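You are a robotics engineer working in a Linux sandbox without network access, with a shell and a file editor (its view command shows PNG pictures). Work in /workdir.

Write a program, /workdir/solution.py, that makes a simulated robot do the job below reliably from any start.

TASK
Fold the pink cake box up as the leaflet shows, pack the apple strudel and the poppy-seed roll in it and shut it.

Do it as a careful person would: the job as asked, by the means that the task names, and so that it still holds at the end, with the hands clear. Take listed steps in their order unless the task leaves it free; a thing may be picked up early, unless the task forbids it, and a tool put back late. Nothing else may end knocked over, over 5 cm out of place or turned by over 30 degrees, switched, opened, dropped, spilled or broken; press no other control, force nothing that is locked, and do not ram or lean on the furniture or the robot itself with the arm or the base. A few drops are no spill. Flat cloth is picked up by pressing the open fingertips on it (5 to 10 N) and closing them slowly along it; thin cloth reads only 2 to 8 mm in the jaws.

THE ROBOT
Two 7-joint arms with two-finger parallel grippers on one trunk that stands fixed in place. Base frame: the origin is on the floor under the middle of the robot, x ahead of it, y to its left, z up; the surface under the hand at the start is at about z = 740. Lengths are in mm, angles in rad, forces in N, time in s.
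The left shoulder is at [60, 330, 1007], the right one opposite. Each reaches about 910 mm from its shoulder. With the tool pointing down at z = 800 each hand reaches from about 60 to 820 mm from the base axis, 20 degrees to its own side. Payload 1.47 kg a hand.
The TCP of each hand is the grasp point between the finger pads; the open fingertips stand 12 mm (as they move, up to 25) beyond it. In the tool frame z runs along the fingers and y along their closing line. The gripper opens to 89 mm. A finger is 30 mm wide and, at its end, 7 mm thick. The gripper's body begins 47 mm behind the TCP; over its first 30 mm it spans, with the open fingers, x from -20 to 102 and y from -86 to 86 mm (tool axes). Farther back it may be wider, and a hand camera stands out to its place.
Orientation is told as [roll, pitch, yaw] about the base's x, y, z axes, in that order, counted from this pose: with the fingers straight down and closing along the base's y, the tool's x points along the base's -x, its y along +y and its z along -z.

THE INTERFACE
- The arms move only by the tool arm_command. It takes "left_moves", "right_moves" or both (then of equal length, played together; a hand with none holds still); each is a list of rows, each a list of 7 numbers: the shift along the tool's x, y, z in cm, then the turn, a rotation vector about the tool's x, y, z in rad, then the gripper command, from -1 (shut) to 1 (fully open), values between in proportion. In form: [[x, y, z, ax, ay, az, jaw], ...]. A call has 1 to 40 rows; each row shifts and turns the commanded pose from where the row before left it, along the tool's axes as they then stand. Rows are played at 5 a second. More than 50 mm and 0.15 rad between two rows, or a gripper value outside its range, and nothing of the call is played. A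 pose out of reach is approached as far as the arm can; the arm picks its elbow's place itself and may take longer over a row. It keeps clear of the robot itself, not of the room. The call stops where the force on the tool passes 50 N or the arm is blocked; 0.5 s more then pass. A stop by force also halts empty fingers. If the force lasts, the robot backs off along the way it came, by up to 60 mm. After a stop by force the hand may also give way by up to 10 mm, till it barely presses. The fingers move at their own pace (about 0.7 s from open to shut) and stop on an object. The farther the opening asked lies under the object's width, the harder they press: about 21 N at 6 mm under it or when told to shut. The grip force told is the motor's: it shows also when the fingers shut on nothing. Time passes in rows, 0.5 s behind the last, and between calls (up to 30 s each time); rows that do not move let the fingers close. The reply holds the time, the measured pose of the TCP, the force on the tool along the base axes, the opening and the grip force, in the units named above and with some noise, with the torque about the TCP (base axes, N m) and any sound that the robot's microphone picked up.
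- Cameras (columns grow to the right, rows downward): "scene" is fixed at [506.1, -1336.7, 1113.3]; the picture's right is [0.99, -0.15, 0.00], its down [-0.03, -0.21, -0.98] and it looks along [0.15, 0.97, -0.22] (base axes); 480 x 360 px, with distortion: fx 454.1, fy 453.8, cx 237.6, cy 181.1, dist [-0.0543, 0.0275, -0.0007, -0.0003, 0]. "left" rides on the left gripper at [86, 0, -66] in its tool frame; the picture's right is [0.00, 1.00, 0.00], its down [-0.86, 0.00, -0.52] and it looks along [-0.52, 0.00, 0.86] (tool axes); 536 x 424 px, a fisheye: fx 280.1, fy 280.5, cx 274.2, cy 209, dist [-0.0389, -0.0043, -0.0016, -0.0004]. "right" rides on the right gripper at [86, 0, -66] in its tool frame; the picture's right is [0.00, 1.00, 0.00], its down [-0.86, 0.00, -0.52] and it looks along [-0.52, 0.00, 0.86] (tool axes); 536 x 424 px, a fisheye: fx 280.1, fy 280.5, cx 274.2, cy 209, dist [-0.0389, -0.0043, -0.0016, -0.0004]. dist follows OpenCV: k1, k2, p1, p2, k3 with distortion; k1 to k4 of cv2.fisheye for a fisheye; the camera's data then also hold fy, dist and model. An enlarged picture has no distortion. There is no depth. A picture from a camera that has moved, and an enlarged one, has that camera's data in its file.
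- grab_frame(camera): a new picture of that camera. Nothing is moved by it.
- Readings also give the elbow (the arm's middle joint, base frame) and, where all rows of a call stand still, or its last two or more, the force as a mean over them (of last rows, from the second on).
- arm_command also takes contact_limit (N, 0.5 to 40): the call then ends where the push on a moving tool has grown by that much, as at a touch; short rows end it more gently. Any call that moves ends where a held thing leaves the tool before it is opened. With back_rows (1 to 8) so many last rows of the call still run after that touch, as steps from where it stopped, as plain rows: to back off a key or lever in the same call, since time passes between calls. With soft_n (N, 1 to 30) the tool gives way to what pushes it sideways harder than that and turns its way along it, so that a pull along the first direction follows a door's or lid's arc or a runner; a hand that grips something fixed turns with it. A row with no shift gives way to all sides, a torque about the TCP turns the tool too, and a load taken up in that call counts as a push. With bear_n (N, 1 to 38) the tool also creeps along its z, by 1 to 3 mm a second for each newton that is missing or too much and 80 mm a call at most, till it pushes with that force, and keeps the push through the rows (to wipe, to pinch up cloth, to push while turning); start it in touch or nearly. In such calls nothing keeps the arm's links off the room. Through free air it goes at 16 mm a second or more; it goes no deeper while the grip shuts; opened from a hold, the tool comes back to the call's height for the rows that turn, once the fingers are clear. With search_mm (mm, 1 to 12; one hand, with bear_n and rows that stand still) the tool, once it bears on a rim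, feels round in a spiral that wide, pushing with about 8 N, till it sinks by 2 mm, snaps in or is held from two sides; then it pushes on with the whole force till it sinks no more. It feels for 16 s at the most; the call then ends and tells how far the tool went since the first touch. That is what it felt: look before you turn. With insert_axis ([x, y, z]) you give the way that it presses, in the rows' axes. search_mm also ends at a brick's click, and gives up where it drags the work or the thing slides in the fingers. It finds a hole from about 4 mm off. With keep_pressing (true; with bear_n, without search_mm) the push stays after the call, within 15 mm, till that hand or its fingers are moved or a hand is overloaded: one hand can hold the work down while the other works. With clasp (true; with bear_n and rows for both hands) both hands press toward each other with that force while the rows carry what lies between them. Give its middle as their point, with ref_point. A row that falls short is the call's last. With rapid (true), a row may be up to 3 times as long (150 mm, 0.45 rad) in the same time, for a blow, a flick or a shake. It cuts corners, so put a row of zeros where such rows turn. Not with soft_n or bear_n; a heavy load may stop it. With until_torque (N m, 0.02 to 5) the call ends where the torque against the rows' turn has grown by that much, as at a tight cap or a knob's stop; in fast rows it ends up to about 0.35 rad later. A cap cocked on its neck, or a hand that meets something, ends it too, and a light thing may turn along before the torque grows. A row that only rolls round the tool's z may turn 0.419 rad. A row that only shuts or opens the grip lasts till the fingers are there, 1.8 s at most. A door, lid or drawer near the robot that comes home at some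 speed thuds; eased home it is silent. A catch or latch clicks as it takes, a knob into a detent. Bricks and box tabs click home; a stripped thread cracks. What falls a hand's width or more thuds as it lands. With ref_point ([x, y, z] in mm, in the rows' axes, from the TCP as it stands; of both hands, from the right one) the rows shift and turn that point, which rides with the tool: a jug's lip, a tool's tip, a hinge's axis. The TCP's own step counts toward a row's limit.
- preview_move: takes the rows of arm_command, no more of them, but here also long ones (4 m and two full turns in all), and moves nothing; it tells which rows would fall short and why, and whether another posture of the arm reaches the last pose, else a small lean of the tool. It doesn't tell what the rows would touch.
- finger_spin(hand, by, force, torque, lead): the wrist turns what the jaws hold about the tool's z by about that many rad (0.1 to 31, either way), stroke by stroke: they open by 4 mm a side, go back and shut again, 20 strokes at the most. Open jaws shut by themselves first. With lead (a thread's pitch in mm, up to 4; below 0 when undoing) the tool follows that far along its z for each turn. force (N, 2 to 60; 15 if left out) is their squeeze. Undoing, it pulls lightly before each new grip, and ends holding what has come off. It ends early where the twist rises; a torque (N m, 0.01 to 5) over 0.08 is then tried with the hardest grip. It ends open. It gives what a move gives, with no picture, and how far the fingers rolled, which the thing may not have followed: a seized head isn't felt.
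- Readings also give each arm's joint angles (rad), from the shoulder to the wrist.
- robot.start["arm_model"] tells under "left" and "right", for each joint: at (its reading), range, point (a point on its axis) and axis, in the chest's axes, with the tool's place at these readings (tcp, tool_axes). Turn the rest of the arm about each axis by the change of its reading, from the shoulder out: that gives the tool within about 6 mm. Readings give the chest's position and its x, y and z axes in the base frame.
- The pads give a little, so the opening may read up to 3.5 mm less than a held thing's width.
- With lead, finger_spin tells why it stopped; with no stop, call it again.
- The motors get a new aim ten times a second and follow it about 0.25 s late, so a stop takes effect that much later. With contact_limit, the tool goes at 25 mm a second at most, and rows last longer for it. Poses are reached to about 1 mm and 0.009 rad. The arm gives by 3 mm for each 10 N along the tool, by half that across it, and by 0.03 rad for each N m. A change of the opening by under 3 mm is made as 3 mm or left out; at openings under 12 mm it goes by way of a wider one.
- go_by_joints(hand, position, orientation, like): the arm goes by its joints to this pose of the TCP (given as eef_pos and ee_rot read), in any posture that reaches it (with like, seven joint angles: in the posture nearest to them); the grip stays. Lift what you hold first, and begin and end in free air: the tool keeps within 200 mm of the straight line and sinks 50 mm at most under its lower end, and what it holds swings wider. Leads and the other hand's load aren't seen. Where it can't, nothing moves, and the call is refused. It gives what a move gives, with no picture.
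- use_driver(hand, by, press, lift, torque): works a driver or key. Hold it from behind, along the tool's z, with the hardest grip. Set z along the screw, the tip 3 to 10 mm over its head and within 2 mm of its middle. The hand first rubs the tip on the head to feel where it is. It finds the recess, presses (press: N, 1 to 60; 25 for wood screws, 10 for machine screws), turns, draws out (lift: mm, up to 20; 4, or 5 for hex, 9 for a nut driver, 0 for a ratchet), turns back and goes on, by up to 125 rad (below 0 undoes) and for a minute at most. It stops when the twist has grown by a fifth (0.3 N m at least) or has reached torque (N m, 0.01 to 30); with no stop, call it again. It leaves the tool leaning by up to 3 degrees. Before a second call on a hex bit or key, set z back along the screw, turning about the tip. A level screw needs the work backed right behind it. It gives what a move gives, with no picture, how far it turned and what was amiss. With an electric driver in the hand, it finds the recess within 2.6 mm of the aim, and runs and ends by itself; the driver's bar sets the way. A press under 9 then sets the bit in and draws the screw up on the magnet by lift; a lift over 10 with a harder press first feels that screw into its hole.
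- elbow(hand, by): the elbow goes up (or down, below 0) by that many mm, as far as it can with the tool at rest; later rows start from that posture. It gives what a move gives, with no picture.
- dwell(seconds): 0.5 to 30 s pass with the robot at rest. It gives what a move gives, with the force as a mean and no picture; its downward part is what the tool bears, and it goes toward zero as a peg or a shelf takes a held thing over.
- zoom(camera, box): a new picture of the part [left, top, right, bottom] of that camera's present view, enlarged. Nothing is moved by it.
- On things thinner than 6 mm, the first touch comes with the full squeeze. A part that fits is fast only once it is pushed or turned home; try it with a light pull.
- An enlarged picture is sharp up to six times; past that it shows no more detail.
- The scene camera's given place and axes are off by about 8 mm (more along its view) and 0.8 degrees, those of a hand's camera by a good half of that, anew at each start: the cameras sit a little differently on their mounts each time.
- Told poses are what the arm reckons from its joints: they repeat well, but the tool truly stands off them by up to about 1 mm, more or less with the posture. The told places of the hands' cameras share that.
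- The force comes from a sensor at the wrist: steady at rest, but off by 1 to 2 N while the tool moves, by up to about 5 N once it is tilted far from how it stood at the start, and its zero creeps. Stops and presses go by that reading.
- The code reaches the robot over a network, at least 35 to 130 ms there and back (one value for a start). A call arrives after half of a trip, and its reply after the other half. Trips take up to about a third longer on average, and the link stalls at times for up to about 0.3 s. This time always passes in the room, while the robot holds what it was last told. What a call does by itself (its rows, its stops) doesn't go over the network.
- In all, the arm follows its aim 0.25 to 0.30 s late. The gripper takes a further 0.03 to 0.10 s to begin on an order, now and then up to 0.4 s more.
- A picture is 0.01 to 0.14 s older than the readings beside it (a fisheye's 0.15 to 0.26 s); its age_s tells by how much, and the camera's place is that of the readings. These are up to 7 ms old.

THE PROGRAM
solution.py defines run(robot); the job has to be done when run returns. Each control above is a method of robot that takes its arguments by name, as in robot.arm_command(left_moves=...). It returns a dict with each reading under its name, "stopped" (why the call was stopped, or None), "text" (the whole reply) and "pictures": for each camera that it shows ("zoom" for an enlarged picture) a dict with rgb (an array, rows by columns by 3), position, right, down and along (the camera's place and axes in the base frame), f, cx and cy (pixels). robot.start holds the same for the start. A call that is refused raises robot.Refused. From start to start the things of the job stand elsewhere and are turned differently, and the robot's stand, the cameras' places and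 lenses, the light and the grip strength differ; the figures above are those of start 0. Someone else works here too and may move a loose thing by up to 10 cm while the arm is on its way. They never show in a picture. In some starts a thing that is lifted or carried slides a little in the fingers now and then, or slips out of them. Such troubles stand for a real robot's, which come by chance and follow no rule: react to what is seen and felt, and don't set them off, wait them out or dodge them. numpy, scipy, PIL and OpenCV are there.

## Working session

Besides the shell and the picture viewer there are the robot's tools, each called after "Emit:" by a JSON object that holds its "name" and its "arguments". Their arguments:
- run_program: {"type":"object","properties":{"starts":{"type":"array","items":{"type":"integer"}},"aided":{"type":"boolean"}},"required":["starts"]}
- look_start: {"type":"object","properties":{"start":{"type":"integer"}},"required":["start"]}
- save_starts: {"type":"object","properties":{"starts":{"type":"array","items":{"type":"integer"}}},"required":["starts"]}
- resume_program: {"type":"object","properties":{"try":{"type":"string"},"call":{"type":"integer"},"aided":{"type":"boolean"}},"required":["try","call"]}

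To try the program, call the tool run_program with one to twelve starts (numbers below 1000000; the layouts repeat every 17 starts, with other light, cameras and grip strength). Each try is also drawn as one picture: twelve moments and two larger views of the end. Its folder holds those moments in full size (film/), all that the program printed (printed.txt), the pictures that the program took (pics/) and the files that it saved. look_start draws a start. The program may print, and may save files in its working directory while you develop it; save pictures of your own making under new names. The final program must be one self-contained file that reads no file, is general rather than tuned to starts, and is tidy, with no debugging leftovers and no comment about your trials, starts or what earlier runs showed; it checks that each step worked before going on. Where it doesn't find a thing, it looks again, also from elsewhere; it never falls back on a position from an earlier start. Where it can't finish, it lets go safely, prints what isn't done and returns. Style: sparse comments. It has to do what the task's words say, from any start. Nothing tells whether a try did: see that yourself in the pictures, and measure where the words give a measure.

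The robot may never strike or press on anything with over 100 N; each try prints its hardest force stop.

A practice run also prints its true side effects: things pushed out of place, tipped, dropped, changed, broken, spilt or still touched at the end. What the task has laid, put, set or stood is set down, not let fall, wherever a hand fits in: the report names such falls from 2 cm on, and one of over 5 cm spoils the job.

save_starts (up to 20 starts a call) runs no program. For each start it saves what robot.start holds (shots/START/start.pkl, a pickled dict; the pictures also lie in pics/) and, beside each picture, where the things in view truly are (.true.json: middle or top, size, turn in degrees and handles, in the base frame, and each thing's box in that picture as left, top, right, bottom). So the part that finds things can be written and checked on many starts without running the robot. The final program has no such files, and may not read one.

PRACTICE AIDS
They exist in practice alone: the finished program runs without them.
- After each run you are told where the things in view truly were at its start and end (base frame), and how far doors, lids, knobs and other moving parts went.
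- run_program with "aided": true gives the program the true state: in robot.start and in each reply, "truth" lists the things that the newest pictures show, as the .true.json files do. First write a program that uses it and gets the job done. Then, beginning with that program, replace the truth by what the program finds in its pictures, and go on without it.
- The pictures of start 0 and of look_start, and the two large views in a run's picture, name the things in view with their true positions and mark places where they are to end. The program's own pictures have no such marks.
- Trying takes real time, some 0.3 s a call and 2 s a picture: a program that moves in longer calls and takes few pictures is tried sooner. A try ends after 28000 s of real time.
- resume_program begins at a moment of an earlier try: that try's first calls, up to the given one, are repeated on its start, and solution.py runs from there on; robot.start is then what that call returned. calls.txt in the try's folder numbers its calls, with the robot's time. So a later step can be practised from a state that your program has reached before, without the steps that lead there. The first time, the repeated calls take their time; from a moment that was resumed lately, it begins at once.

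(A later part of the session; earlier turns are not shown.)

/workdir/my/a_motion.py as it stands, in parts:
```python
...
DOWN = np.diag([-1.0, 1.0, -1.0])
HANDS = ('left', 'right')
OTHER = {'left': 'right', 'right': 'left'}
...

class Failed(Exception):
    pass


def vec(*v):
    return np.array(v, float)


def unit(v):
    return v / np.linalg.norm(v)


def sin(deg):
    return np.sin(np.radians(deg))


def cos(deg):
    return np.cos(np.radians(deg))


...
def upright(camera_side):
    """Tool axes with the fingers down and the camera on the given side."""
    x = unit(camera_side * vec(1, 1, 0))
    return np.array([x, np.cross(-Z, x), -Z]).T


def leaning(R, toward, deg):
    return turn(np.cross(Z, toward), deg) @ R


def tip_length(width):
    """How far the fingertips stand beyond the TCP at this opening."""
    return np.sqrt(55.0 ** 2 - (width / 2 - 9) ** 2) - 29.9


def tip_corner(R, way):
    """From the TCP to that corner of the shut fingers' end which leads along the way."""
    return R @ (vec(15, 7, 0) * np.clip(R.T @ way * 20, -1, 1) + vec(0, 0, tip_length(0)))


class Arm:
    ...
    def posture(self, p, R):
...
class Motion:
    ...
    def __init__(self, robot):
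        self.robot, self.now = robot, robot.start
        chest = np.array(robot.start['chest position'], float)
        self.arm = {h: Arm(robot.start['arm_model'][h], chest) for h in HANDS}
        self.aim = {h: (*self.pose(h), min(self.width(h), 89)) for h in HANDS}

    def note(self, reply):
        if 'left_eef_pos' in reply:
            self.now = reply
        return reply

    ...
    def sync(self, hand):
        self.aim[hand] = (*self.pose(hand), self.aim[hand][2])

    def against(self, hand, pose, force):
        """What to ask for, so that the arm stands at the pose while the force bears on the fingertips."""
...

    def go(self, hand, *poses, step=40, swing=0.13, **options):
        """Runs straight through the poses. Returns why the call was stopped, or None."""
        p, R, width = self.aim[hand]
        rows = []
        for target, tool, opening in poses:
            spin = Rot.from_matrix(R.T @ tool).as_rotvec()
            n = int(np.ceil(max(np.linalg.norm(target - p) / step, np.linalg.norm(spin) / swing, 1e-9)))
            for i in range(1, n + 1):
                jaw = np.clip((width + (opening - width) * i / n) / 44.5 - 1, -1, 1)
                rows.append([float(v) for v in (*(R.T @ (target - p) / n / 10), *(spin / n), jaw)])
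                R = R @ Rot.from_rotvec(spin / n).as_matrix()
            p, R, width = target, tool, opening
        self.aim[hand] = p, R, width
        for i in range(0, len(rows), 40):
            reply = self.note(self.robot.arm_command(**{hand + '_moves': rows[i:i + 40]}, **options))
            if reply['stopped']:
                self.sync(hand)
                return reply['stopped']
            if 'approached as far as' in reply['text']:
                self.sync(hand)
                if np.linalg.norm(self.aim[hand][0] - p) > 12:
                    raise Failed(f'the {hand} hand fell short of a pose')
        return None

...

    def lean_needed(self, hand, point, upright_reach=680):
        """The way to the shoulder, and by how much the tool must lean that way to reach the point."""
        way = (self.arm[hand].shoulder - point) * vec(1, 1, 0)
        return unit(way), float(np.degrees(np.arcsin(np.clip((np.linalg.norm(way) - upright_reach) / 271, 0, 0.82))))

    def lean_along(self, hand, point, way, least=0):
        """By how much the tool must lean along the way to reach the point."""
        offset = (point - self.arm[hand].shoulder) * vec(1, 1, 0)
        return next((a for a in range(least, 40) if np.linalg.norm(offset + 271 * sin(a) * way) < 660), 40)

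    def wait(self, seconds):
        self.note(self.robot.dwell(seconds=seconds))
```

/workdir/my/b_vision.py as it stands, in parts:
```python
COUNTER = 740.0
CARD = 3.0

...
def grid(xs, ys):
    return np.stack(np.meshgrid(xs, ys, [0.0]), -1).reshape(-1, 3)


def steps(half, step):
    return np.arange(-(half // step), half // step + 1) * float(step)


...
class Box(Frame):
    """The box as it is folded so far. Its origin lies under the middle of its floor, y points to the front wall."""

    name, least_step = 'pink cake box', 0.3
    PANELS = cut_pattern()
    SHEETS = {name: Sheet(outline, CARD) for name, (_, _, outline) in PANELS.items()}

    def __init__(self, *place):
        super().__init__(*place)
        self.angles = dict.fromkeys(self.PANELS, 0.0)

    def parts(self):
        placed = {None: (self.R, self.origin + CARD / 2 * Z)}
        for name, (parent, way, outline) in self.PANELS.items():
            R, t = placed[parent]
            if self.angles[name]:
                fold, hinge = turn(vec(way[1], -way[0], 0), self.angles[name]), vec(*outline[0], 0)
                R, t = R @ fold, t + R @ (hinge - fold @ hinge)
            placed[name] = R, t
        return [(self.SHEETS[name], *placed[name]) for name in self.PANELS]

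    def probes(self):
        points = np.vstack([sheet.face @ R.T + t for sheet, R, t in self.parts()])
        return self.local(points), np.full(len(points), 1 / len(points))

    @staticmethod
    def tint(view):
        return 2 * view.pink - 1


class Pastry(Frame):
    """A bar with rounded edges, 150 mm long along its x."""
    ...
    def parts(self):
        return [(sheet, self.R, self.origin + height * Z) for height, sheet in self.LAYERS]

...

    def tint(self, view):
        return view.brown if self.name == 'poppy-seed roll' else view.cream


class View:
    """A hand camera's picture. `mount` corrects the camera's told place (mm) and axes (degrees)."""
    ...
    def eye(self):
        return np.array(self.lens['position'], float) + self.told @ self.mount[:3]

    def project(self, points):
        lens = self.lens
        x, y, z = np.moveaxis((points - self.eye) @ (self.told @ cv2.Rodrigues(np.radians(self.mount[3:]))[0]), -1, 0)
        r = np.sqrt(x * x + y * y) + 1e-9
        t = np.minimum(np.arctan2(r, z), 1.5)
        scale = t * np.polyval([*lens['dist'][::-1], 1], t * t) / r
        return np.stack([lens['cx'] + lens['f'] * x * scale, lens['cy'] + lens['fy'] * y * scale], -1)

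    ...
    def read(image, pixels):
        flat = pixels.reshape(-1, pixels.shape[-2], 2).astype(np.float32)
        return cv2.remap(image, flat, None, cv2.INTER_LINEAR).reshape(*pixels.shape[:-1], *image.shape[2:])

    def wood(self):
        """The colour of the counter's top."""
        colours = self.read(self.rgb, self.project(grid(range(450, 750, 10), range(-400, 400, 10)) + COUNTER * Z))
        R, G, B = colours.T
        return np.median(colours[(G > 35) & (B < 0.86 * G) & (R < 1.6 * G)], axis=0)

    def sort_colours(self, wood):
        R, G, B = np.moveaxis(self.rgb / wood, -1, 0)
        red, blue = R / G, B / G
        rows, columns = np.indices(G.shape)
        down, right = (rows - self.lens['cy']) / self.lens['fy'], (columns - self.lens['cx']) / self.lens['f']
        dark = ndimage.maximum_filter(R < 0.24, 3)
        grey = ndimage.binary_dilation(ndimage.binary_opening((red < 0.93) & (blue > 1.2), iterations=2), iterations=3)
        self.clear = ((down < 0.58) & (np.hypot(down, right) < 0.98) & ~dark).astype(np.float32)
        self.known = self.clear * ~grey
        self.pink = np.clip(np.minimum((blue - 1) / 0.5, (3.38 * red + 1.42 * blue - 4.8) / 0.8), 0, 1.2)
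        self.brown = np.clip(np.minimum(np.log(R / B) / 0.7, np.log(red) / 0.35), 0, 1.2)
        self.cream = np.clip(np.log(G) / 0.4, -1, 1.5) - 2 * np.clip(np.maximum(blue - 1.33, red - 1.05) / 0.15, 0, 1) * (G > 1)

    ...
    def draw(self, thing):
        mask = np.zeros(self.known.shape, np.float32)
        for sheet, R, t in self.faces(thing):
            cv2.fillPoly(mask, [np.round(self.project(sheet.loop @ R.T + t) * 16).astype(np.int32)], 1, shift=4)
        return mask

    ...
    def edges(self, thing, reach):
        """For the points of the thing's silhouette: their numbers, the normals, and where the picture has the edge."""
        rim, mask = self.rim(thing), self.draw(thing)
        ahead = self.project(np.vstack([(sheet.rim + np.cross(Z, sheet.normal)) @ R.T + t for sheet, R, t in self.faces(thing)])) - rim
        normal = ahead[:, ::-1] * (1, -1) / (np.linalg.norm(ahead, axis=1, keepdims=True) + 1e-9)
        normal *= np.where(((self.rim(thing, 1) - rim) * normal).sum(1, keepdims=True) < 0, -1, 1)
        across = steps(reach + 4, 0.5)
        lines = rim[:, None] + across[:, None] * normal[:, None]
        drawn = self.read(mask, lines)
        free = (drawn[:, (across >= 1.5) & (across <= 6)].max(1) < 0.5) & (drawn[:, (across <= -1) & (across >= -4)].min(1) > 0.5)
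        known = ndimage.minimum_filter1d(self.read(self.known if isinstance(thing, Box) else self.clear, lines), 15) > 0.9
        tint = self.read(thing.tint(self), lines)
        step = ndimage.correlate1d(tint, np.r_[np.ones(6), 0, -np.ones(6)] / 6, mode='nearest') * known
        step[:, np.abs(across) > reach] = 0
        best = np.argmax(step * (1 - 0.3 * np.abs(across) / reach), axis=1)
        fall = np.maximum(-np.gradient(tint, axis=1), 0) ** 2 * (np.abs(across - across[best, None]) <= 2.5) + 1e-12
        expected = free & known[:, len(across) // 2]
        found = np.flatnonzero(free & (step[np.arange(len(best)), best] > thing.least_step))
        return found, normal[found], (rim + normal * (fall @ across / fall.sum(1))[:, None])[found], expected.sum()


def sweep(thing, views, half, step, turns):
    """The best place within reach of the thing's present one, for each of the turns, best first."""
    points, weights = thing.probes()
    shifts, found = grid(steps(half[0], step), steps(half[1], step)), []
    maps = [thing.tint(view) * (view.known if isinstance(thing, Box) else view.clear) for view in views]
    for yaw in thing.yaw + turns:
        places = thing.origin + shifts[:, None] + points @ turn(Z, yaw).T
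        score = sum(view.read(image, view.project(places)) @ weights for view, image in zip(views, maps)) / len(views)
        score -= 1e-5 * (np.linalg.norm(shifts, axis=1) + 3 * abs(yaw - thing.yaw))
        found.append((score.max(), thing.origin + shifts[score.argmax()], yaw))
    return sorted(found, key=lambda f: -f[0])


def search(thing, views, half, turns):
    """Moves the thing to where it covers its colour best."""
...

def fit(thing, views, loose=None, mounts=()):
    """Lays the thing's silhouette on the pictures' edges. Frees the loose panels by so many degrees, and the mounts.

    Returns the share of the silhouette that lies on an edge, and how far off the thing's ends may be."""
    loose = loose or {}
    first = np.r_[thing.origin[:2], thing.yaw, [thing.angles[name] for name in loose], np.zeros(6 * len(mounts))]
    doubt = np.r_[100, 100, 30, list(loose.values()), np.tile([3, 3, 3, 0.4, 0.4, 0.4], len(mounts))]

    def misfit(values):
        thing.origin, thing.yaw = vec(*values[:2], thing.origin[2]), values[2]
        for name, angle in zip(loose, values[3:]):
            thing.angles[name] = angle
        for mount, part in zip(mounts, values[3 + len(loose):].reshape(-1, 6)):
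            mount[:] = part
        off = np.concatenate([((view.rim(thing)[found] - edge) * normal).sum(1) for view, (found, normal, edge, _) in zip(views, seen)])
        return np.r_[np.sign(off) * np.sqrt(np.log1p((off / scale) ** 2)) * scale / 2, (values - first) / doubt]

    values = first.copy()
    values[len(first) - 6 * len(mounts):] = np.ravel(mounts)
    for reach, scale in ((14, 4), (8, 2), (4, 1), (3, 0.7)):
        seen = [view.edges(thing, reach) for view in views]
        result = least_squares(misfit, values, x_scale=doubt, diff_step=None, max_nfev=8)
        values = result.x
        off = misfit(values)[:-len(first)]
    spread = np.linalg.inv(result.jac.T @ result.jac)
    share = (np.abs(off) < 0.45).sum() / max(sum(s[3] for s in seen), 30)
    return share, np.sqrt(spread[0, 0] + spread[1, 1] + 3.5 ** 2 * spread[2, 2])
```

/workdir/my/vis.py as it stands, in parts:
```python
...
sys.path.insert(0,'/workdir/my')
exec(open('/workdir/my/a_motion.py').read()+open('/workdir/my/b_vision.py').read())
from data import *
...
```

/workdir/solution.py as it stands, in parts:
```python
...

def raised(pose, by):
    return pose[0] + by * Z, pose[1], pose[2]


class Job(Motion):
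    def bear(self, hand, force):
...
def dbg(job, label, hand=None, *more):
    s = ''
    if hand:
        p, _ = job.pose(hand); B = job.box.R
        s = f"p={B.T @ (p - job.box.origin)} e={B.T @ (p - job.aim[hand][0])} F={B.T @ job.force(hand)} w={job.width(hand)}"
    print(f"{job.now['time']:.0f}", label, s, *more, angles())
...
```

View /workdir/my/m.png

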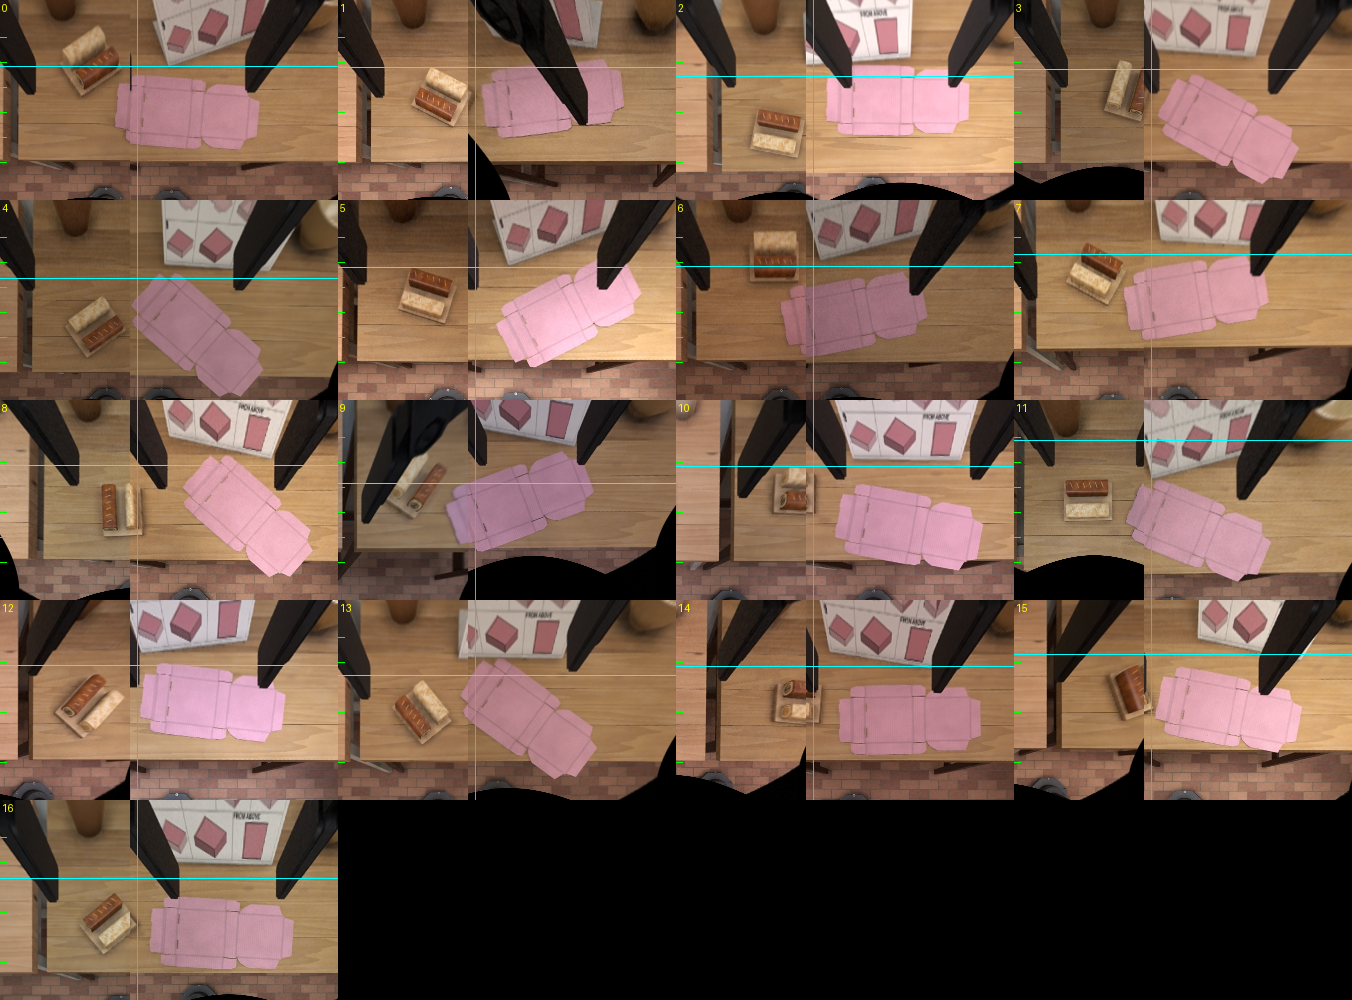

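```bash
cd /workdir && cp my/c_job.py my/c_job_v2.py && python3 - <<'EOF'
import re
s=open('my/a_motion.py').read()
s=s.replace('''class Failed(Exception):
    pass
''','''class Upset(Exception):
    """A step went wrong and is to be begun again."""


class Failed(Exception):
    """The job cannot be finished."""
''')
s=s.replace('''def tip_length(width):''','''def raised(pose, by):
    return pose[0] + by * Z, pose[1], pose[2]


def tip_length(width):''')
s=s.replace('''        self.aim = {h: (*self.pose(h), min(self.width(h), 89)) for h in HANDS}
''','''        self.aim = {h: (*self.pose(h), min(self.width(h), 89)) for h in HANDS}
        self.last, self.parked = 'left', set()
''')
a=s.index('    def go(self'); b=s.index('    def lean_needed')
s=s[:a]+'''    def go(self, hand, *poses, step=40, **options):
        """Runs straight through the poses."""
        p, R, width = self.aim[hand]
        rows = []
        for target, tool, opening in poses:
            spin = Rot.from_matrix(R.T @ tool).as_rotvec()
            n = int(np.ceil(max(np.linalg.norm(target - p) / step, np.linalg.norm(spin) / 0.13, 1e-9)))
            for i in range(1, n + 1):
                jaw = np.clip((width + (opening - width) * i / n) / 44.5 - 1, -1, 1)
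                rows.append([float(v) for v in (*(R.T @ (target - p) / n / 10), *(spin / n), jaw)])
                R = R @ Rot.from_rotvec(spin / n).as_matrix()
            p, R, width = target, tool, opening
        self.aim[hand], self.last = (p, R, width), hand
        self.parked.discard(hand)
        for i in range(0, len(rows), 40):
            reply = self.note(self.robot.arm_command(**{hand + '_moves': rows[i:i + 40]}, **options))
            if reply['stopped'] or 'approached as far as' in reply['text']:
                self.sync(hand)
                if reply['stopped'] or np.linalg.norm(self.aim[hand][0] - p) > 12:
                    raise Upset(reply['stopped'] or f'the {hand} hand fell short of a pose')

    def shift(self, hand, by, **options):
        p, R, opening = self.aim[hand]
        self.go(hand, (p + by, R, opening), **options)

    def jaws(self, hand, opening):
        p, R, _ = self.aim[hand]
        self.go(hand, *[(p, R, opening)] * 2)

    def travel(self, hand, pose):
        """Goes through free air to the pose, in a fresh posture."""
        p, R, opening = pose
        self.parked.discard(hand)
        try:
            self.note(self.robot.go_by_joints(hand=hand, position=p.tolist(), like=self.arm[hand].posture(p, R).tolist(),
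                                              orientation=Rot.from_matrix(R @ DOWN).as_euler('xyz').tolist()))
        except self.robot.Refused as refusal:
            raise Upset(str(refusal))
        if self.now['stopped']:
            self.sync(hand)
            raise Upset(self.now['stopped'])
        self.aim[hand] = p, R, self.aim[hand][2]
        if abs(opening - self.aim[hand][2]) > 1:
            self.jaws(hand, opening)

    def park(self, hand):
        if hand not in self.parked:
            self.travel(hand, (vec(400, 380 if hand == 'left' else -540, 1030), upright(X), self.aim[hand][2]))
            self.parked.add(hand)

'''+s[b:]
open('my/a_motion.py','w').write(s)

s=open('my/b_vision.py').read()
s=s.replace('''    @staticmethod
    def tint(view):
        return 2 * view.pink - 1
''','''    @staticmethod
    def colour(view):
        """How much each pixel has the thing's colour, how that counts in a search, and where it can be told."""
        return view.pink, np.clip(4 * view.pink - 2.8, -1, 1) * view.known, view.known
''')
s=s.replace('''    def tint(self, view):
        return view.brown if self.name == 'poppy-seed roll' else view.cream
''','''    def colour(self, view):
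        tint = view.brown if self.name == 'poppy-seed roll' else view.cream
        return tint, np.clip(tint, 0, 1) * view.clear, view.clear
''')
s=s.replace("dark = ndimage.maximum_filter(R < 0.24, 3)","dark = ndimage.binary_dilation(ndimage.binary_opening(R < 0.24, iterations=3), iterations=2)")
s=s.replace("(red < 0.93) & (blue > 1.2), iterations=2)","(red < 0.93) & (blue > 1.2), iterations=3)")
s=s.replace("/ 0.8), 0, 1.2)","/ 0.8), 0, 1.5)")
s=s.replace('''        known = ndimage.minimum_filter1d(self.read(self.known if isinstance(thing, Box) else self.clear, lines), 15) > 0.9
        tint = self.read(thing.tint(self), lines)
''','''        tint, _, known = (self.read(image, lines) for image in thing.colour(self))
        known = ndimage.minimum_filter1d(known, 15) > 0.9
''')
s=s.replace("maps = [thing.tint(view) * (view.known if isinstance(thing, Box) else view.clear) for view in views]","maps = [thing.colour(view)[1] for view in views]")
s=s.replace("        self.cream =","        self.woody = np.where((np.abs(red - 1) < 0.08) & (np.abs(blue - 1) < 0.12) & (G > 0.5), 1, -1) * self.known * (self.pink < 0.8)\n        self.cream =")
s=s.replace("def fit(thing, views, loose=None, mounts=()):","def fit(thing, views, loose=None, mounts=(), near=100):")
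s=s.replace("doubt = np.r_[100, 100, 30,","doubt = np.r_[near, near, near / 3,")
s=s.replace(", diff_step=None","")
s+='''

def scan(box, view, panels):
    """Sets the panels to the angle whose silhouette fits the picture best."""
    angles, scores = np.arange(0, 121, 3), []
    for angle in angles:
        box.angles.update(dict.fromkeys(panels, float(angle)))
        scores.append((view.draw(box) * box.colour(view)[1]).sum())
    box.angles.update(dict.fromkeys(panels, float(angles[np.argmax(np.array(scores) - 0.1 * np.abs(angles - 90))])))


def scan_ear(box, view, ear):
    """An ear that is folded in shows as the line of its cut edge over the pink floor."""
    angles, scores = np.arange(30, 121, 3), []
    x, y = np.sign(box.PANELS[ear][2][0])
    line = np.array([[(138.5 * x, along * y, off) for along in range(104, 131, 2)] for off in (-4.5, 0, 4.5)])
    for angle in angles:
        box.angles[ear] = float(angle)
        _, R, t = box.parts()[list(box.PANELS).index(ear)]
        before, on, behind = view.read(view.pink, view.project(line @ R.T + t)).mean(1)
        scores.append(min(before, behind) - on)
    box.angles[ear] = float(angles[np.argmax(scores)]) if max(scores) > 0.25 else 0.0


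def counter_edge(views):
    xs = np.arange(250, 600, 2.0)
    votes = sum(view.read(view.woody, view.project(grid(xs, range(-450, 400, 10)) + COUNTER * Z)) for view in views)
    return xs[np.argmin(np.cumsum(votes.reshape(-1, len(xs)).sum(0)))]
'''
open('my/b_vision.py','w').write(s)
EOF
cat > my/c_job.py <<'EOF'


FRONT = ('front wall', 'wall top', 'inner wall')
BACK = ('back wall', 'lid')
SIDES = {'near': -1, 'far': 1}


class Sight(Motion):
    """Keeps track of the box and the pastries with the hands' cameras."""

    def __init__(self, robot):
        super().__init__(robot)
        self.mount, self.wood = {h: np.zeros(6) for h in HANDS}, {}
        self.box = Box(600, -200, 0)
        self.pastries = [Pastry(name, 640, 130, 0, BOARD) for name in ('apple strudel', 'poppy-seed roll')]

    def look(self, hand):
        self.wait(0.5)
        view = View(self.note(self.robot.grab_frame(camera=hand))['pictures'][hand], self.mount[hand])
        if hand not in self.wood:
            self.wood[hand] = view.wood()
        view.sort_colours(self.wood[hand])
        return view

    def watch(self, hand, target, side=X, distance=330, slant=0):
        """Looks down at the target, slanting toward the side on which the camera is."""
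        self.park(OTHER[hand])
        R, shoulder = leaning(upright(side), side, slant - 15), self.arm[hand].shoulder
        offset = R @ (distance * vec(sin(15), 0, -cos(15)) - vec(86, 0, -66))
        for lean in range(0, 50, 3):
            tilt = leaning(np.eye(3), shoulder - target, lean)
            if np.linalg.norm(target + tilt @ (offset - 247 * R[:, 2]) - shoulder) < 670:
                break
        self.travel(hand, (target + tilt @ offset, tilt @ R, 89))
        return self.look(hand)

    def survey(self):
        """Finds the counter's edge, the blank and the pastries."""
        views = []
        for dx, dy in ((0, 0), (-60, -130), (60, 130)):
            views += [self.watch('left', vec(600 + dx, 130 + dy, COUNTER), distance=430),
                      self.watch('right', vec(560 + dx, -250 + dy, COUNTER), distance=430)]
            self.box = Box(600, -200, 0)
            for pastry in self.pastries:
                pastry.origin = vec(640, 100, BOARD)
            if (search(self.box, views[-1:], (230, 380), steps(179, 8)) > 0.45
                    and all(search(pastry, views[-2:-1], (260, 330), steps(89, 12)) > 0.35 for pastry in self.pastries)):
                self.edge = counter_edge(views)
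                for pastry in self.pastries:
                    fit(pastry, views[-2:-1])
                return
        raise Upset('the blank and the pastries were not all found')

    def calibrate(self, hand):
        """Learns from three views of the flat blank how the camera sits on its mount."""
        views = [self.watch(hand, self.box.at(0, y, 0), *view) for y, *view in ((-80, X, 330, 0), (-60, -Y, 240, 25), (0, Y, 240, 25))]
        self.mount[hand][:] = 0
        search(self.box, views, (140, 140), steps(40, 8))
        if fit(self.box, views, mounts=[self.mount[hand]])[0] < 0.8:
            raise Upset(f"the {hand} camera's views of the blank do not agree")

    def inspect(self, *folds):
        """Finds the box and measures how far the given folds stand."""
        box = self.box
        for wide, shift, distance in ((0, 0, 330), (1, 0, 330), (1, 0, 430), (1, -130, 400), (1, 130, 400)):
            if not wide or distance > 330:
                view = self.watch('right', box.at(0, -80, 0) + shift * Y, distance=distance)
            before = box.origin, box.yaw, dict(box.angles)
            if wide:
                search(box, [view], (210, 210), steps(56, 8))
            fit(box, [view])
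            for panels in folds:
                scan_ear(box, view, panels[0]) if 'ear' in panels[0] else scan(box, view, panels)
            share, doubt = fit(box, [view], {name: 3 for name, angle in box.angles.items() if angle and 'ear' not in name})
            if share > 0.7 and doubt < 2:
                return
            box.origin, box.yaw, box.angles = before
        raise Upset('the box was not found')

    def confirm(self, hand):
        """Checks from where the hand stands that the box has stayed in its place."""
        before = self.box.origin, self.box.yaw
        share, _ = fit(self.box, [self.look(hand)], near=1.5)
        if share < 0.55 or np.linalg.norm(self.box.origin - before[0]) > 10:
            self.box.origin, self.box.yaw = before
            raise Upset('the box has moved')


class Crease:
    """A crease that lies on the counter, with the panel that is to be folded about it."""

    def __init__(self, point, inward, length):
        self.point, self.inward, self.length = point + CARD / 2 * Z, inward, length

    def outward(self, angle):
        return sin(angle) * Z - cos(angle) * self.inward

    def onward(self, angle):
        return cos(angle) * Z + sin(angle) * self.inward

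    def face(self, angle, radius):
        """A point of the panel's outer face when it is folded up by the angle."""
        return self.point + radius * self.outward(angle) - CARD / 2 * self.onward(angle)


class Folding(Sight):
    """Folds with the shut fingers of one hand while the other holds the card down."""

    def tip_at(self, hand, R, corner, point, force=0 * Z):
        return self.against(hand, (point - corner, R, 0), force)

    def lower(self, hand, pose):
        """Comes down to just over the pose, feeling for anything in the way."""
        self.travel(hand, raised(pose, 120))
        self.go(hand, raised(pose, 62))
        self.go(hand, raised(pose, 5), contact_limit=8)

    def hold(self, hand, spot, newtons, brace=0 * Z):
        """Presses the card on the counter, leaning away from the other hand."""
        point, force = self.box.at(*spot, CARD), newtons * Z + brace
        if hand == 'left':
            way, lean = self.lean_needed(hand, point, 650)
            R = leaning(upright(-way), way, max(lean, 25))
        else:
            way = self.box.way(0, -1)
            R = leaning(upright(way), way, 20)
        pose = point - tip_corner(R, -Z), R, 0
        self.lower(hand, pose)
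        self.go(hand, pose, *[self.against(hand, pose, force * k) for k in (0.3, 0.6, 1, 1)])
        self.holding = hand, pose
        for _ in range(3):
            missing = force - self.force(hand)
            if np.linalg.norm(missing) < 3:
                break
            self.go(hand, *[self.against(hand, self.aim[hand], missing)] * 2)
        dbg(self, 'hold', hand)
        if self.force(hand)[2] < 0.7 * newtons:
            raise Upset('the card is not held')

    def clear(self):
        """Draws both hands back, the holding one last."""
        holder, pose = self.holding or (OTHER[self.last], None)
        self.holding = None
        for hand in (OTHER[holder], holder):
            if hand == holder and pose:
                self.go(hand, pose, raised(pose, 10), raised(pose, 120))
            p, R, opening = self.aim[hand]
            if p[2] < COUNTER + 100:
                p = p - 40 * R[:, 2]
            if p[2] < COUNTER + 130:
                self.go(hand, (p, R, opening), (vec(*p[:2], COUNTER + 150), R, opening))

    def drag(self, start, run):
        """Presses the shut fingers lightly on the card and slides it along."""
        way, lean = max((self.lean_needed('right', p) for p in (start, start + run)), key=lambda v: v[1])
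        R = leaning(upright(-Y), way, max(lean, 5))
        at = partial(self.tip_at, 'right', R, tip_corner(R, -Z))
        self.lower('right', at(start))
        path = [at(start + run * s, 7 * Z - 3 * unit(run)) for s in np.linspace(0, 1, 2 + int(np.linalg.norm(run) / 20))]
        self.go('right', at(start), at(start, 7 * Z), *path, path[-1])
        dbg(self, 'dragged', 'right')
        self.go('right', at(start + run), at(start + run + 130 * Z))

    def place(self, goal, slack=15):
        """Walks the box to the goal, one end at a time, the leading end first."""
        box = self.box
        front = 40 if box.angles['near side'] else 120
        for _ in range(10):
            spots = []
            for y in (front, -270):
                x = next((x for x in range(0, 80, 10) if box.at(x * (not box.angles['near side']), y, 0)[0] > self.edge + 25), 0)
                spots.append((box.at(x, y, CARD), goal.at(x, y, 0) - box.at(x, y, 0), box.way(0, np.sign(y))))
            if max(np.linalg.norm(run) for _, run, _ in spots) < slack:
                return
            start, run, _ = max(spots, key=lambda s: np.linalg.norm(s[1]) + 0.5 * s[1] @ s[2])
            self.drag(start, run)
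            box.origin = box.origin + 0.7 * run
            self.inspect()
            slack = 15
        raise Upset('the box could not be slid to its place')

    def pry_up(self, hand, crease, R, push, moment):
        """Lifts a flat panel by the friction of the fingers on its edge. Returns how far the box slid."""
        corner, length = tip_corner(R, crease.inward - 2 * Z), crease.length
        at = partial(self.tip_at, hand, R, corner)

        def pry(a, share=1.0):
            force = share * (push * crease.outward(a) - min(a / 12, 1) * moment / length * crease.onward(a))
            return at(crease.face(a, length - share * push / 5) + moved, force)

        start, edge, moved = crease.face(0, length + 7), crease.face(0, length), 0 * Z
        self.go(hand, at(start + 110 * Z), at(start + 20 * Z), at(start + 5 * Z), at(start, 1.5 * Z),
                at(edge, 2.5 * Z - 1.5 * crease.inward), at(edge, 2.5 * Z - 0.5 * push * crease.inward), pry(0), pry(0))
        for _ in range(4):
            missing = push + self.force(hand) @ crease.inward
            if abs(missing) < 0.13 * push:
                break
            moved = moved + 0.7 * missing * crease.inward
            self.go(hand, pry(0), pry(0))
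        self.go(hand, *[pry(a) for a in (4, 8, 12, 17, 23, 30, 38, 46, 54, 62)])
        p, tool = self.pose(hand)
        reached = p + tool @ R.T @ corner - crease.point
        slid = np.clip(reached @ crease.inward + np.sqrt(max((length - push / 8) ** 2 - reached[2] ** 2, 0)), -4, 8)
        dbg(self, 'pried', hand, round(slid, 1))
        self.go(hand, pry(52, 0.7), pry(40, 0.4), pry(28, 0), at(crease.face(25, length + 10) + slid * crease.inward))
        return slid * crease.inward

    def fold_over(self, hand, panel, crease, R, angle, slide=0 * Z, last_push=5):
        """Takes a panel from behind and folds it far over, so that it springs back to about upright."""
        at, length = partial(self.tip_at, hand, R, tip_corner(R, crease.inward - 2 * Z)), crease.length
        if self.box.angles[panel] < 25:
            moved, path = slide + self.pry_up(hand, crease, R, 15, 255), []
        else:
            moved, path = slide, [at(crease.face(25, length + 10) + slide + 90 * Z)]
        path.append(at(crease.face(25, length + 10) + moved - 12 * Z))
        for a in np.linspace(25, angle, 12):
            point = crease.face(a, length) + 7 * R[:, 2] if a < 95 else crease.face(a, length - 7)
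            way = crease.inward if a < 95 else crease.onward(a)
            path.append(at(point + moved, -np.interp(a, (25, 60, 138, 150), (0, 5, 5, last_push)) * way))
        self.go(hand, *path)
        self.wait(5)
        dbg(self, 'over', hand)
        free = crease.face(75, length + 15) + moved
        self.go(hand, *[at(crease.face(a, length - 7) + moved) for a in (130, 105)], at(free), at(free + 70 * Z))

    def ready(self, hand, pose, spot, newtons, brace=0 * Z):
        """Brings the folding hand to the pose and has the other hold the card at the spot."""
        self.park(OTHER[hand])
        self.travel(hand, pose)
        self.hold(OTHER[hand], spot, newtons, brace)
        self.confirm(hand)

    def fold_side(self, name, more):
        box, side = self.box, SIDES[name]
        inward, back = box.way(-side, 0), box.way(0, -1)
        R = leaning(leaning(upright(back), back, 15), inward, 5 if side < 0 else 12)
        self.ready('right', (box.at(150 * side, -40, 140), R, 0), (-30 * side, 45), 25, 7 * inward)
        self.fold_over('right', name + ' side', Crease(box.at(91.5 * side, 15, 0), inward, 48), R, 156 + more, 65 * back, 18)

    def ear_path(self, hand, side, end, angle):
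        """A sweep of the shut fingers round the ear's upright crease."""
        box = self.box
        way, lean = self.lean_needed(hand, box.at(135 * side, 130 * end, 0))
        R = leaning(upright(box.way(1, 0) if hand == 'left' else box.way(0, -1)), way, lean)
        tip, path = tip_length(0) * R[:, 2], []
        for a in np.linspace(-65, angle, 15):
            along, normal = box.way(-side * sin(a), end * cos(a)), box.way(-side * cos(a), -end * sin(a))
            half = 1.5 + (14 * (abs(sin(a)) + abs(cos(a))) if a < 90 else (tip_corner(R, normal) - tip) @ normal)
            path.append((box.at(96 * side, 93.3 * end, 22) + 36 * along - half * normal - tip, R, 0))
        return path

    def fold_ears(self, name, more):
        hand, end, spot = ('left', 1, (0, -60)) if name == 'front' else ('right', -1, (-30, 45))
        sides = [sign for side, sign in SIDES.items() if self.box.angles[f'{side} {name} ear'] < EAR_FOLDED]
        self.ready(hand, raised(self.ear_path(hand, sides[0], end, 160)[0], 100), spot, 25)
        for side in sides:
            path = self.ear_path(hand, side, end, 160 + more)
            self.go(hand, raised(path[0], 80))
            self.go(hand, *path, path[-1], step=30)
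            dbg(self, 'ear', hand)
            self.go(hand, *path[-2:7:-2], raised(path[8], 80), step=30)

    def fold_front(self, more):
        """Raises the front wall, rolls the inner wall over the ears and presses its tabs into the slots."""
        box = self.box
        inward, back = box.way(0, -1), box.way(-1, 0)
        level = leaning(upright(-back), back, self.lean_along('left', box.at(0, 55, 0), back))
        R = leaning(level, inward, 5)
        self.ready('left', (box.at(0, 205, 140), R, 0), (0, -60), 25)
        flat = box.angles['inner wall'] < 10
        moved = self.pry_up('left', Crease(box.at(0, 144.5, 0), inward, 52), R, 12, 175) if flat else 0 * Z
        wall = Crease(box.at(0, 96.5, 0) + moved, inward, 48)

        def raising(a, bend, force):
            """The fingers behind the inner wall's end while the front wall stands at a."""
            top = wall.point + 48 * wall.outward(a) + 7 * wall.outward(a + 0.84 * bend) - 1.5 * wall.onward(a + bend)
            tool = leaning(level, inward, np.interp(a, (30, 80), (-20, 0)))
            point = top + 45 * wall.outward(a + bend) - 10 * wall.outward(max(a + bend, 70))
            return self.tip_at('left', tool, tip_corner(tool, inward - 2 * Z), point, -force * wall.onward(a + bend))

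        def straddle(inner, height, outer=None, force=0 * Z):
            """The inner finger's end and the outer pad at these places across the front wall."""
            opening = 0 if outer is None else outer - inner
            tip = box.at(0, inner + opening / 2, height) + moved / 2
            return self.against('left', (tip - level @ vec(-15, 0, tip_length(opening)), level, opening), force)

        go, first = partial(self.go, 'left'), raising(0, 25, 0)
        go((first[0] - 6 * inward, *first[1:]), first, raising(0, 42, 1), *[raising(a, 57, 2.3) for a in range(8, 90, 10)])
        dbg(self, 'front up', 'left')
        go(straddle(68, 69, force=2 * Z - 2 * inward), straddle(64, 62, force=4 * Z))
        go(*[straddle(64, 62, y, 4 * Z) for y in (75, 86, 97, 108, 108)])
        dbg(self, 'open', 'left')
        for group in (((60, 52, 108), (59, 42, 106), (60, 33, 103)), ((63, 24, 101), (65, 16, 100), (67, 8, 100))):
            go(*[straddle(*p, 3 * Z) for p in group], step=5)
        go(*[straddle(y, 8, 99) for y in (71, 75, 79, 83, 87)])
        dbg(self, 'down', 'left')
        go(*[straddle(93, 8, 93)] * 4)
        go(*[straddle(93, 5, 93, f * Z) for f in (12, 22, 30, 30)])
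        dbg(self, 'pinched', 'left')
        go(*[straddle(84, 8, 104)] * 3, straddle(84, 65, 104), *[straddle(92, 65)] * 3)
        go(straddle(92, 53), *[straddle(92, 50, force=f * Z) for f in (10, 20, 28, 28, 28)])
        dbg(self, 'seated', 'left')
        go(straddle(92, 53), straddle(92, 130))

    def fold_near_wing(self, more):
        box = self.box
        inward, ahead = box.way(1, 0), box.way(0, 1)
        R = leaning(leaning(upright(-ahead), ahead, self.lean_along('left', box.at(-40, -212, 0), ahead, 20)), inward, 5)
        self.ready('left', (box.at(-140, -190, 140), R, 0), (40, -232), 25, 7 * inward)
        self.fold_over('left', 'near wing', Crease(box.at(-87, -205, 0), inward, 39), R, 158 + more)

    def fold_far_wing(self, more):
        box = self.box
        inward, back = box.way(-1, 0), box.way(0, -1)
        R = leaning(leaning(upright(back), back, 15), inward, 12)
        self.ready('right', (box.at(140, -270, 140), R, 0), (-30, -185), 25, 7 * inward)
        self.fold_over('right', 'far wing', Crease(box.at(87, -210, 0), inward, 39), R, 158 + more, 50 * back)

    def fold_flap(self, more):
        box = self.box
        inward = box.way(0, 1)
        R = leaning(upright(box.way(1, 0)), inward, 5)
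        self.ready('right', (box.at(-25, -380, 140), R, 0), (-30, -185), 25, 7 * inward)
        self.fold_over('right', 'flap', Crease(box.at(-25, -327.5, 0), inward, 39.5), R, 170, last_push=12 + more)

    def behind_lid(self, hinge, angle, radius, lean):
        """The right fingers' leading corner on a circle round the hinge (y, z), with the tool leaning back."""
        back = self.box.way(0, -1)
        R = leaning(upright(back), back, lean)
        return self.box.at(0, hinge[0] - radius * cos(angle), hinge[1] + radius * sin(angle)) - R @ vec(-15, 0, tip_length(0)), R, 0

    def raise_lid(self, more):
        """Swings the lid up and creases the back wall against the ears."""
        box = self.box
        inward = box.way(0, 1)
        R = leaning(upright(-inward), inward, 3)
        self.ready('right', (box.at(0, -355, 140), R, 0), (-20, 40), 22, 4 * inward)
        self.pry_up('right', Crease(box.at(0, -144.5, 0), inward, 184.5), R, 9, 150)
        lid, wall = partial(self.behind_lid, (-146, 1.5)), partial(self.behind_lid, (-96.5, 1.5))
        self.go('right', lid(14, 205, 35), lid(16, 160, 40), *[lid(a, 160, 45) for a in range(26, 80, 10)], lid(76, 42, 42), step=15)
        dbg(self, 'lid up', 'right')
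        self.go('right', *[wall(a, np.interp(a, (40, 60), (74, 79)), np.interp(a, (40, 96), (42, 25)))
                           for a in (44, 52, 60, 68, 76, 84, 90, 96)], step=6)
        dbg(self, 'wall up', 'right')
        self.wait(5)
        self.go('right', *[wall(a, 81, 35) for a in (80, 65, 50)], wall(25, 160, 40), wall(34, 235, 30), wall(47, 340, 15))

    def shut_lid(self):
        """Pushes the back wall up and the lid over, while the left fingers keep the box from sliding."""
        box = self.box
        ahead = box.way(0, 1)
        R = leaning(upright(ahead), ahead, 30)
        lid, wall, top = (partial(self.behind_lid, hinge) for hinge in ((-138, 27), (-96.5, 1.5), (-96.5, 51)))
        self.travel('right', lid(60, 320, 20))
        stop = box.at(0, 100, 38) - R @ vec(-15, 0, tip_length(0)), R, 0
        self.lower('left', stop)
        self.holding = 'left', stop
        self.confirm('left')
        self.go('left', stop)
        self.go('right', lid(35, 260, 35), lid(35, 230, 35))
        self.go('right', lid(40, 150, 45), *[lid(a, 150, 45) for a in range(50, 91, 10)], lid(88, 42, 35), step=15)
        dbg(self, 'lid up', 'right')
        for group in ((66, 74, 82), (90, 96), (102, 108), (112, 116)):
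            self.go('right', *[wall(a, 80, np.interp(a, (60, 116), (35, 10))) for a in group], step=8)
            dbg(self, 'wall up', 'right')
        for group in ((155, 162), (168, 173), (177, 181)):
            self.go('right', *[top(a, 42 + (a - 150) / 2, np.interp(a, (150, 175), (10, 0))) for a in group], step=4)
            dbg(self, 'lid down', 'right')
        self.go('right', top(160, 60, 0), top(130, 120, 0))
EOF
sed -i 's/^CARD = 3.0/BOARD = COUNTER + 14\nCARD = 3.0/' my/b_vision.py
tail -22 runs/050_start8/solution.py; tail -12 runs/050_start8/printed.txt; tail -22 runs/049_start8/solution.py; tail -22 runs/049_start8/printed.txt; cat runs/048_start8/printed.txt | tail -16
```

```text
def make(robot):
    robot.start.setdefault('arm_model', MODEL)
    robot.start.setdefault('chest position', [0, 0, 1007.1])
    job = Job(robot); job.note(robot.start)
    job.scene = robot.grab_frame(camera='scene'); job.note(job.scene); job.scene = job.scene['pictures']['scene']
    return job
def sheet(names, out='sheet'):
    ims = [Image.open(n + '.png') for n in names]
    M = Image.new('RGB', (480 * min(len(ims), 3), 360 * ((len(ims) + 2) // 3)))
    for k, im in enumerate(ims): M.paste(im.resize((480, 360)), (k % 3 * 480, k // 3 * 360))
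    M.save(out + '.png')
def run(robot):
    job=make(robot); job.locate()
    R=upright(job.box.way(0,-1))
    at=lambda y,z,f=0: job.against('right',(job.box.at(0,y,z+tip_length(0)),R,0),f*Z)
    def show(l): print(l, TRUTH['lid']['now'], TRUTH['back wall']['now'], TRUTH['lid flap']['now'], job.force('right'))
    job.wait(20); snap(job,'f1'); show('idle')
    for t in (1,30,90):
        job.go('right',at(60,100),at(60,50),*[at(60,46,f) for f in (5,10,10)],step=15)
        for _ in range(max(t//30,1)): job.wait(min(t,30))
        job.go('right',at(60,52),at(60,130),step=4); job.wait(2); snap(job,'f2'); show(t)
    sheet(['f1','f2'])
idle 81.5 86.2 100.9 [-0.3 -0.5  0. ]
1 84.5 86.6 101.0 [-0.4 -0.4 -0.1]
30 87.6 86.9 100.9 [-0.4 -0.4 -0.1]
90 93.4 88.8 101.0 [-0.3 -0.2 -0.2]
    job.box = Frame(vec(*b['centre'][:2], 740), (b['yaw'] + 360) % 360 - 180)
def make(robot):
    robot.start.setdefault('arm_model', MODEL)
    robot.start.setdefault('chest position', [0, 0, 1007.1])
    job = Job(robot); job.note(robot.start)
    job.scene = robot.grab_frame(camera='scene'); job.note(job.scene); job.scene = job.scene['pictures']['scene']
    return job
def sheet(names, out='sheet'):
    ims = [Image.open(n + '.png') for n in names]
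    M = Image.new('RGB', (480 * min(len(ims), 3), 360 * ((len(ims) + 2) // 3)))
    for k, im in enumerate(ims): M.paste(im.resize((480, 360)), (k % 3 * 480, k // 3 * 360))
    M.save(out + '.png')
def run(robot):
    job=make(robot); job.locate()
    R=upright(job.box.way(0,-1))
    at=lambda y,z,f=0: job.against('right',(job.box.at(0,y,z+tip_length(0)),R,0),f*Z)
    job.go('right',at(-20,52),at(60,52),step=15); dbg(job,'front','right')
    job.go('right',*[at(60,50,f) for f in (5,10,15,20,20)]); dbg(job,'pressed','right'); snap(job,'f1')
    job.wait(30); dbg(job,'waited','right')
    for z in (52,55,60,70,90,130,200):
        job.go('right',at(60,z),at(60,z)); dbg(job,'up','right')
    snap(job,'f2'); sheet(['f1','f2'])
367 front p=[ 0.  60.  75.2] e=[ 0.   0.  -1.2] F=[-0.8 -0.5  0.5] w=0.0 walltop=94 fwall=89 innerwall=86 lidflap=101 lid=90 bwall=90 Lfear=90 Lbear=90 Rbear=90 Llidwing=88 Rlidwing=88 Lside=90 Rside=90 |524 -155 0
368 pressed p=[-1.8 59.  68.8] e=[3.3 2.1 8.4] F=[-0.8  0.2 14.6] w=0.0 lid=92 |524 -155 0
399 waited p=[-1.8 58.9 68.7] e=[3.3 2.  8.3] F=[-0.4  0.2 14.2] w=0.0 lidflap=103 |524 -155 0
400 up p=[ 0.  59.9 75.4] e=[ 0.  -0.1 -1. ] F=[-0.2 -0.4  0.3] w=0.0 lidflap=101 lid=90 |524 -155 0
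401 up p=[-0.2 59.9 78.5] e=[-0.2 -0.1 -0.9] F=[-0.4 -0.3  0.2] w=0.0  |524 -155 0
402 up p=[ 0.1 59.8 83.5] e=[ 0.1 -0.2 -0.9] F=[-0.2 -0.3  0.4] w=0.0 bwall=88 |524 -155 0
403 up p=[-0.5 59.8 93.3] e=[-0.5 -0.2 -1.1] F=[-0.3 -0.2  0.2] w=0.0 lid=87 |524 -155 0
404 up p=[ -0.2  59.4 113.2] e=[-0.2 -0.6 -1.2] F=[-0.4 -0.5  0. ] w=0.0 lid=82 bwall=86 |524 -155 0
405 up p=[ -0.1  59.5 153.6] e=[-0.1 -0.5 -0.8] F=[-0.4 -0.3 -0.2] w=0.0  |524 -155 0
406 up p=[ -0.8  59.5 223.4] e=[-0.8 -0.5 -1. ] F=[-0.2 -0.3  0.1] w=0.0  |524 -155 0
354 lid up p=[   0.  -166.    80.4] e=[ 0.  -0.3  0.1] F=[-0.9 -1.1  0.1] w=0.0 walltop=94 lidflap=101 innerwall=85 fwall=89 Lfear=90 lid=36 Rside=90 Lside=90 Rlidwing=88 Llidwing=88 Rbear=88 Lbear=86 bwall=43 |524 -157 0
356 wall up p=[   0.1 -131.7   96.7] e=[ 0.1 -0.1  0.3] F=[-0.1 -2.   0.5] w=0.0 lid=42 Lbear=88 bwall=65 |524 -157 0
358 wall up p=[   0.2 -110.1   99.4] e=[0.2 0.1 0.2] F=[-0.7 -1.6  0.3] w=0.0 lid=46 bwall=77 |524 -157 0
359 wall up p=[  0.  -92.5  98.4] e=[ 0.  -0.4  0.7] F=[ 0.3 -1.6  1. ] w=0.0 lid=49 bwall=86 |524 -157 0
360 wall up p=[ -0.4 -80.   95.3] e=[-0.4  0.4  0.5] F=[-1.1 -1.5  1.6] w=0.0 lid=56 Rbear=90 Lbear=90 bwall=90 |524 -156 0
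362 lid down p=[  0.1 -68.3  89.1] e=[ 0.1 -0.3  0.4] F=[-0.7 -1.7  2.2] w=0.0 lid=70 |524 -155 0
363 lid down p=[  0.2 -58.9  81.9] e=[ 0.2 -0.2  0.2] F=[-0.4 -1.1  1.8] w=0.0 lid=82 |524 -155 0
364 lid down p=[  0.4 -54.   75.3] e=[0.4 0.  0.9] F=[-0.8 -0.6  2.7] w=0.0 lid=90 |524 -155 0
366 free p=[ -0.8 -34.5 167.8] e=[-0.8 -0.1  0.5] F=[-0.4 -1.1  0.2] w=0.0 lid=58 bwall=75 |524 -155 0
372 end   |524 -155 0
```

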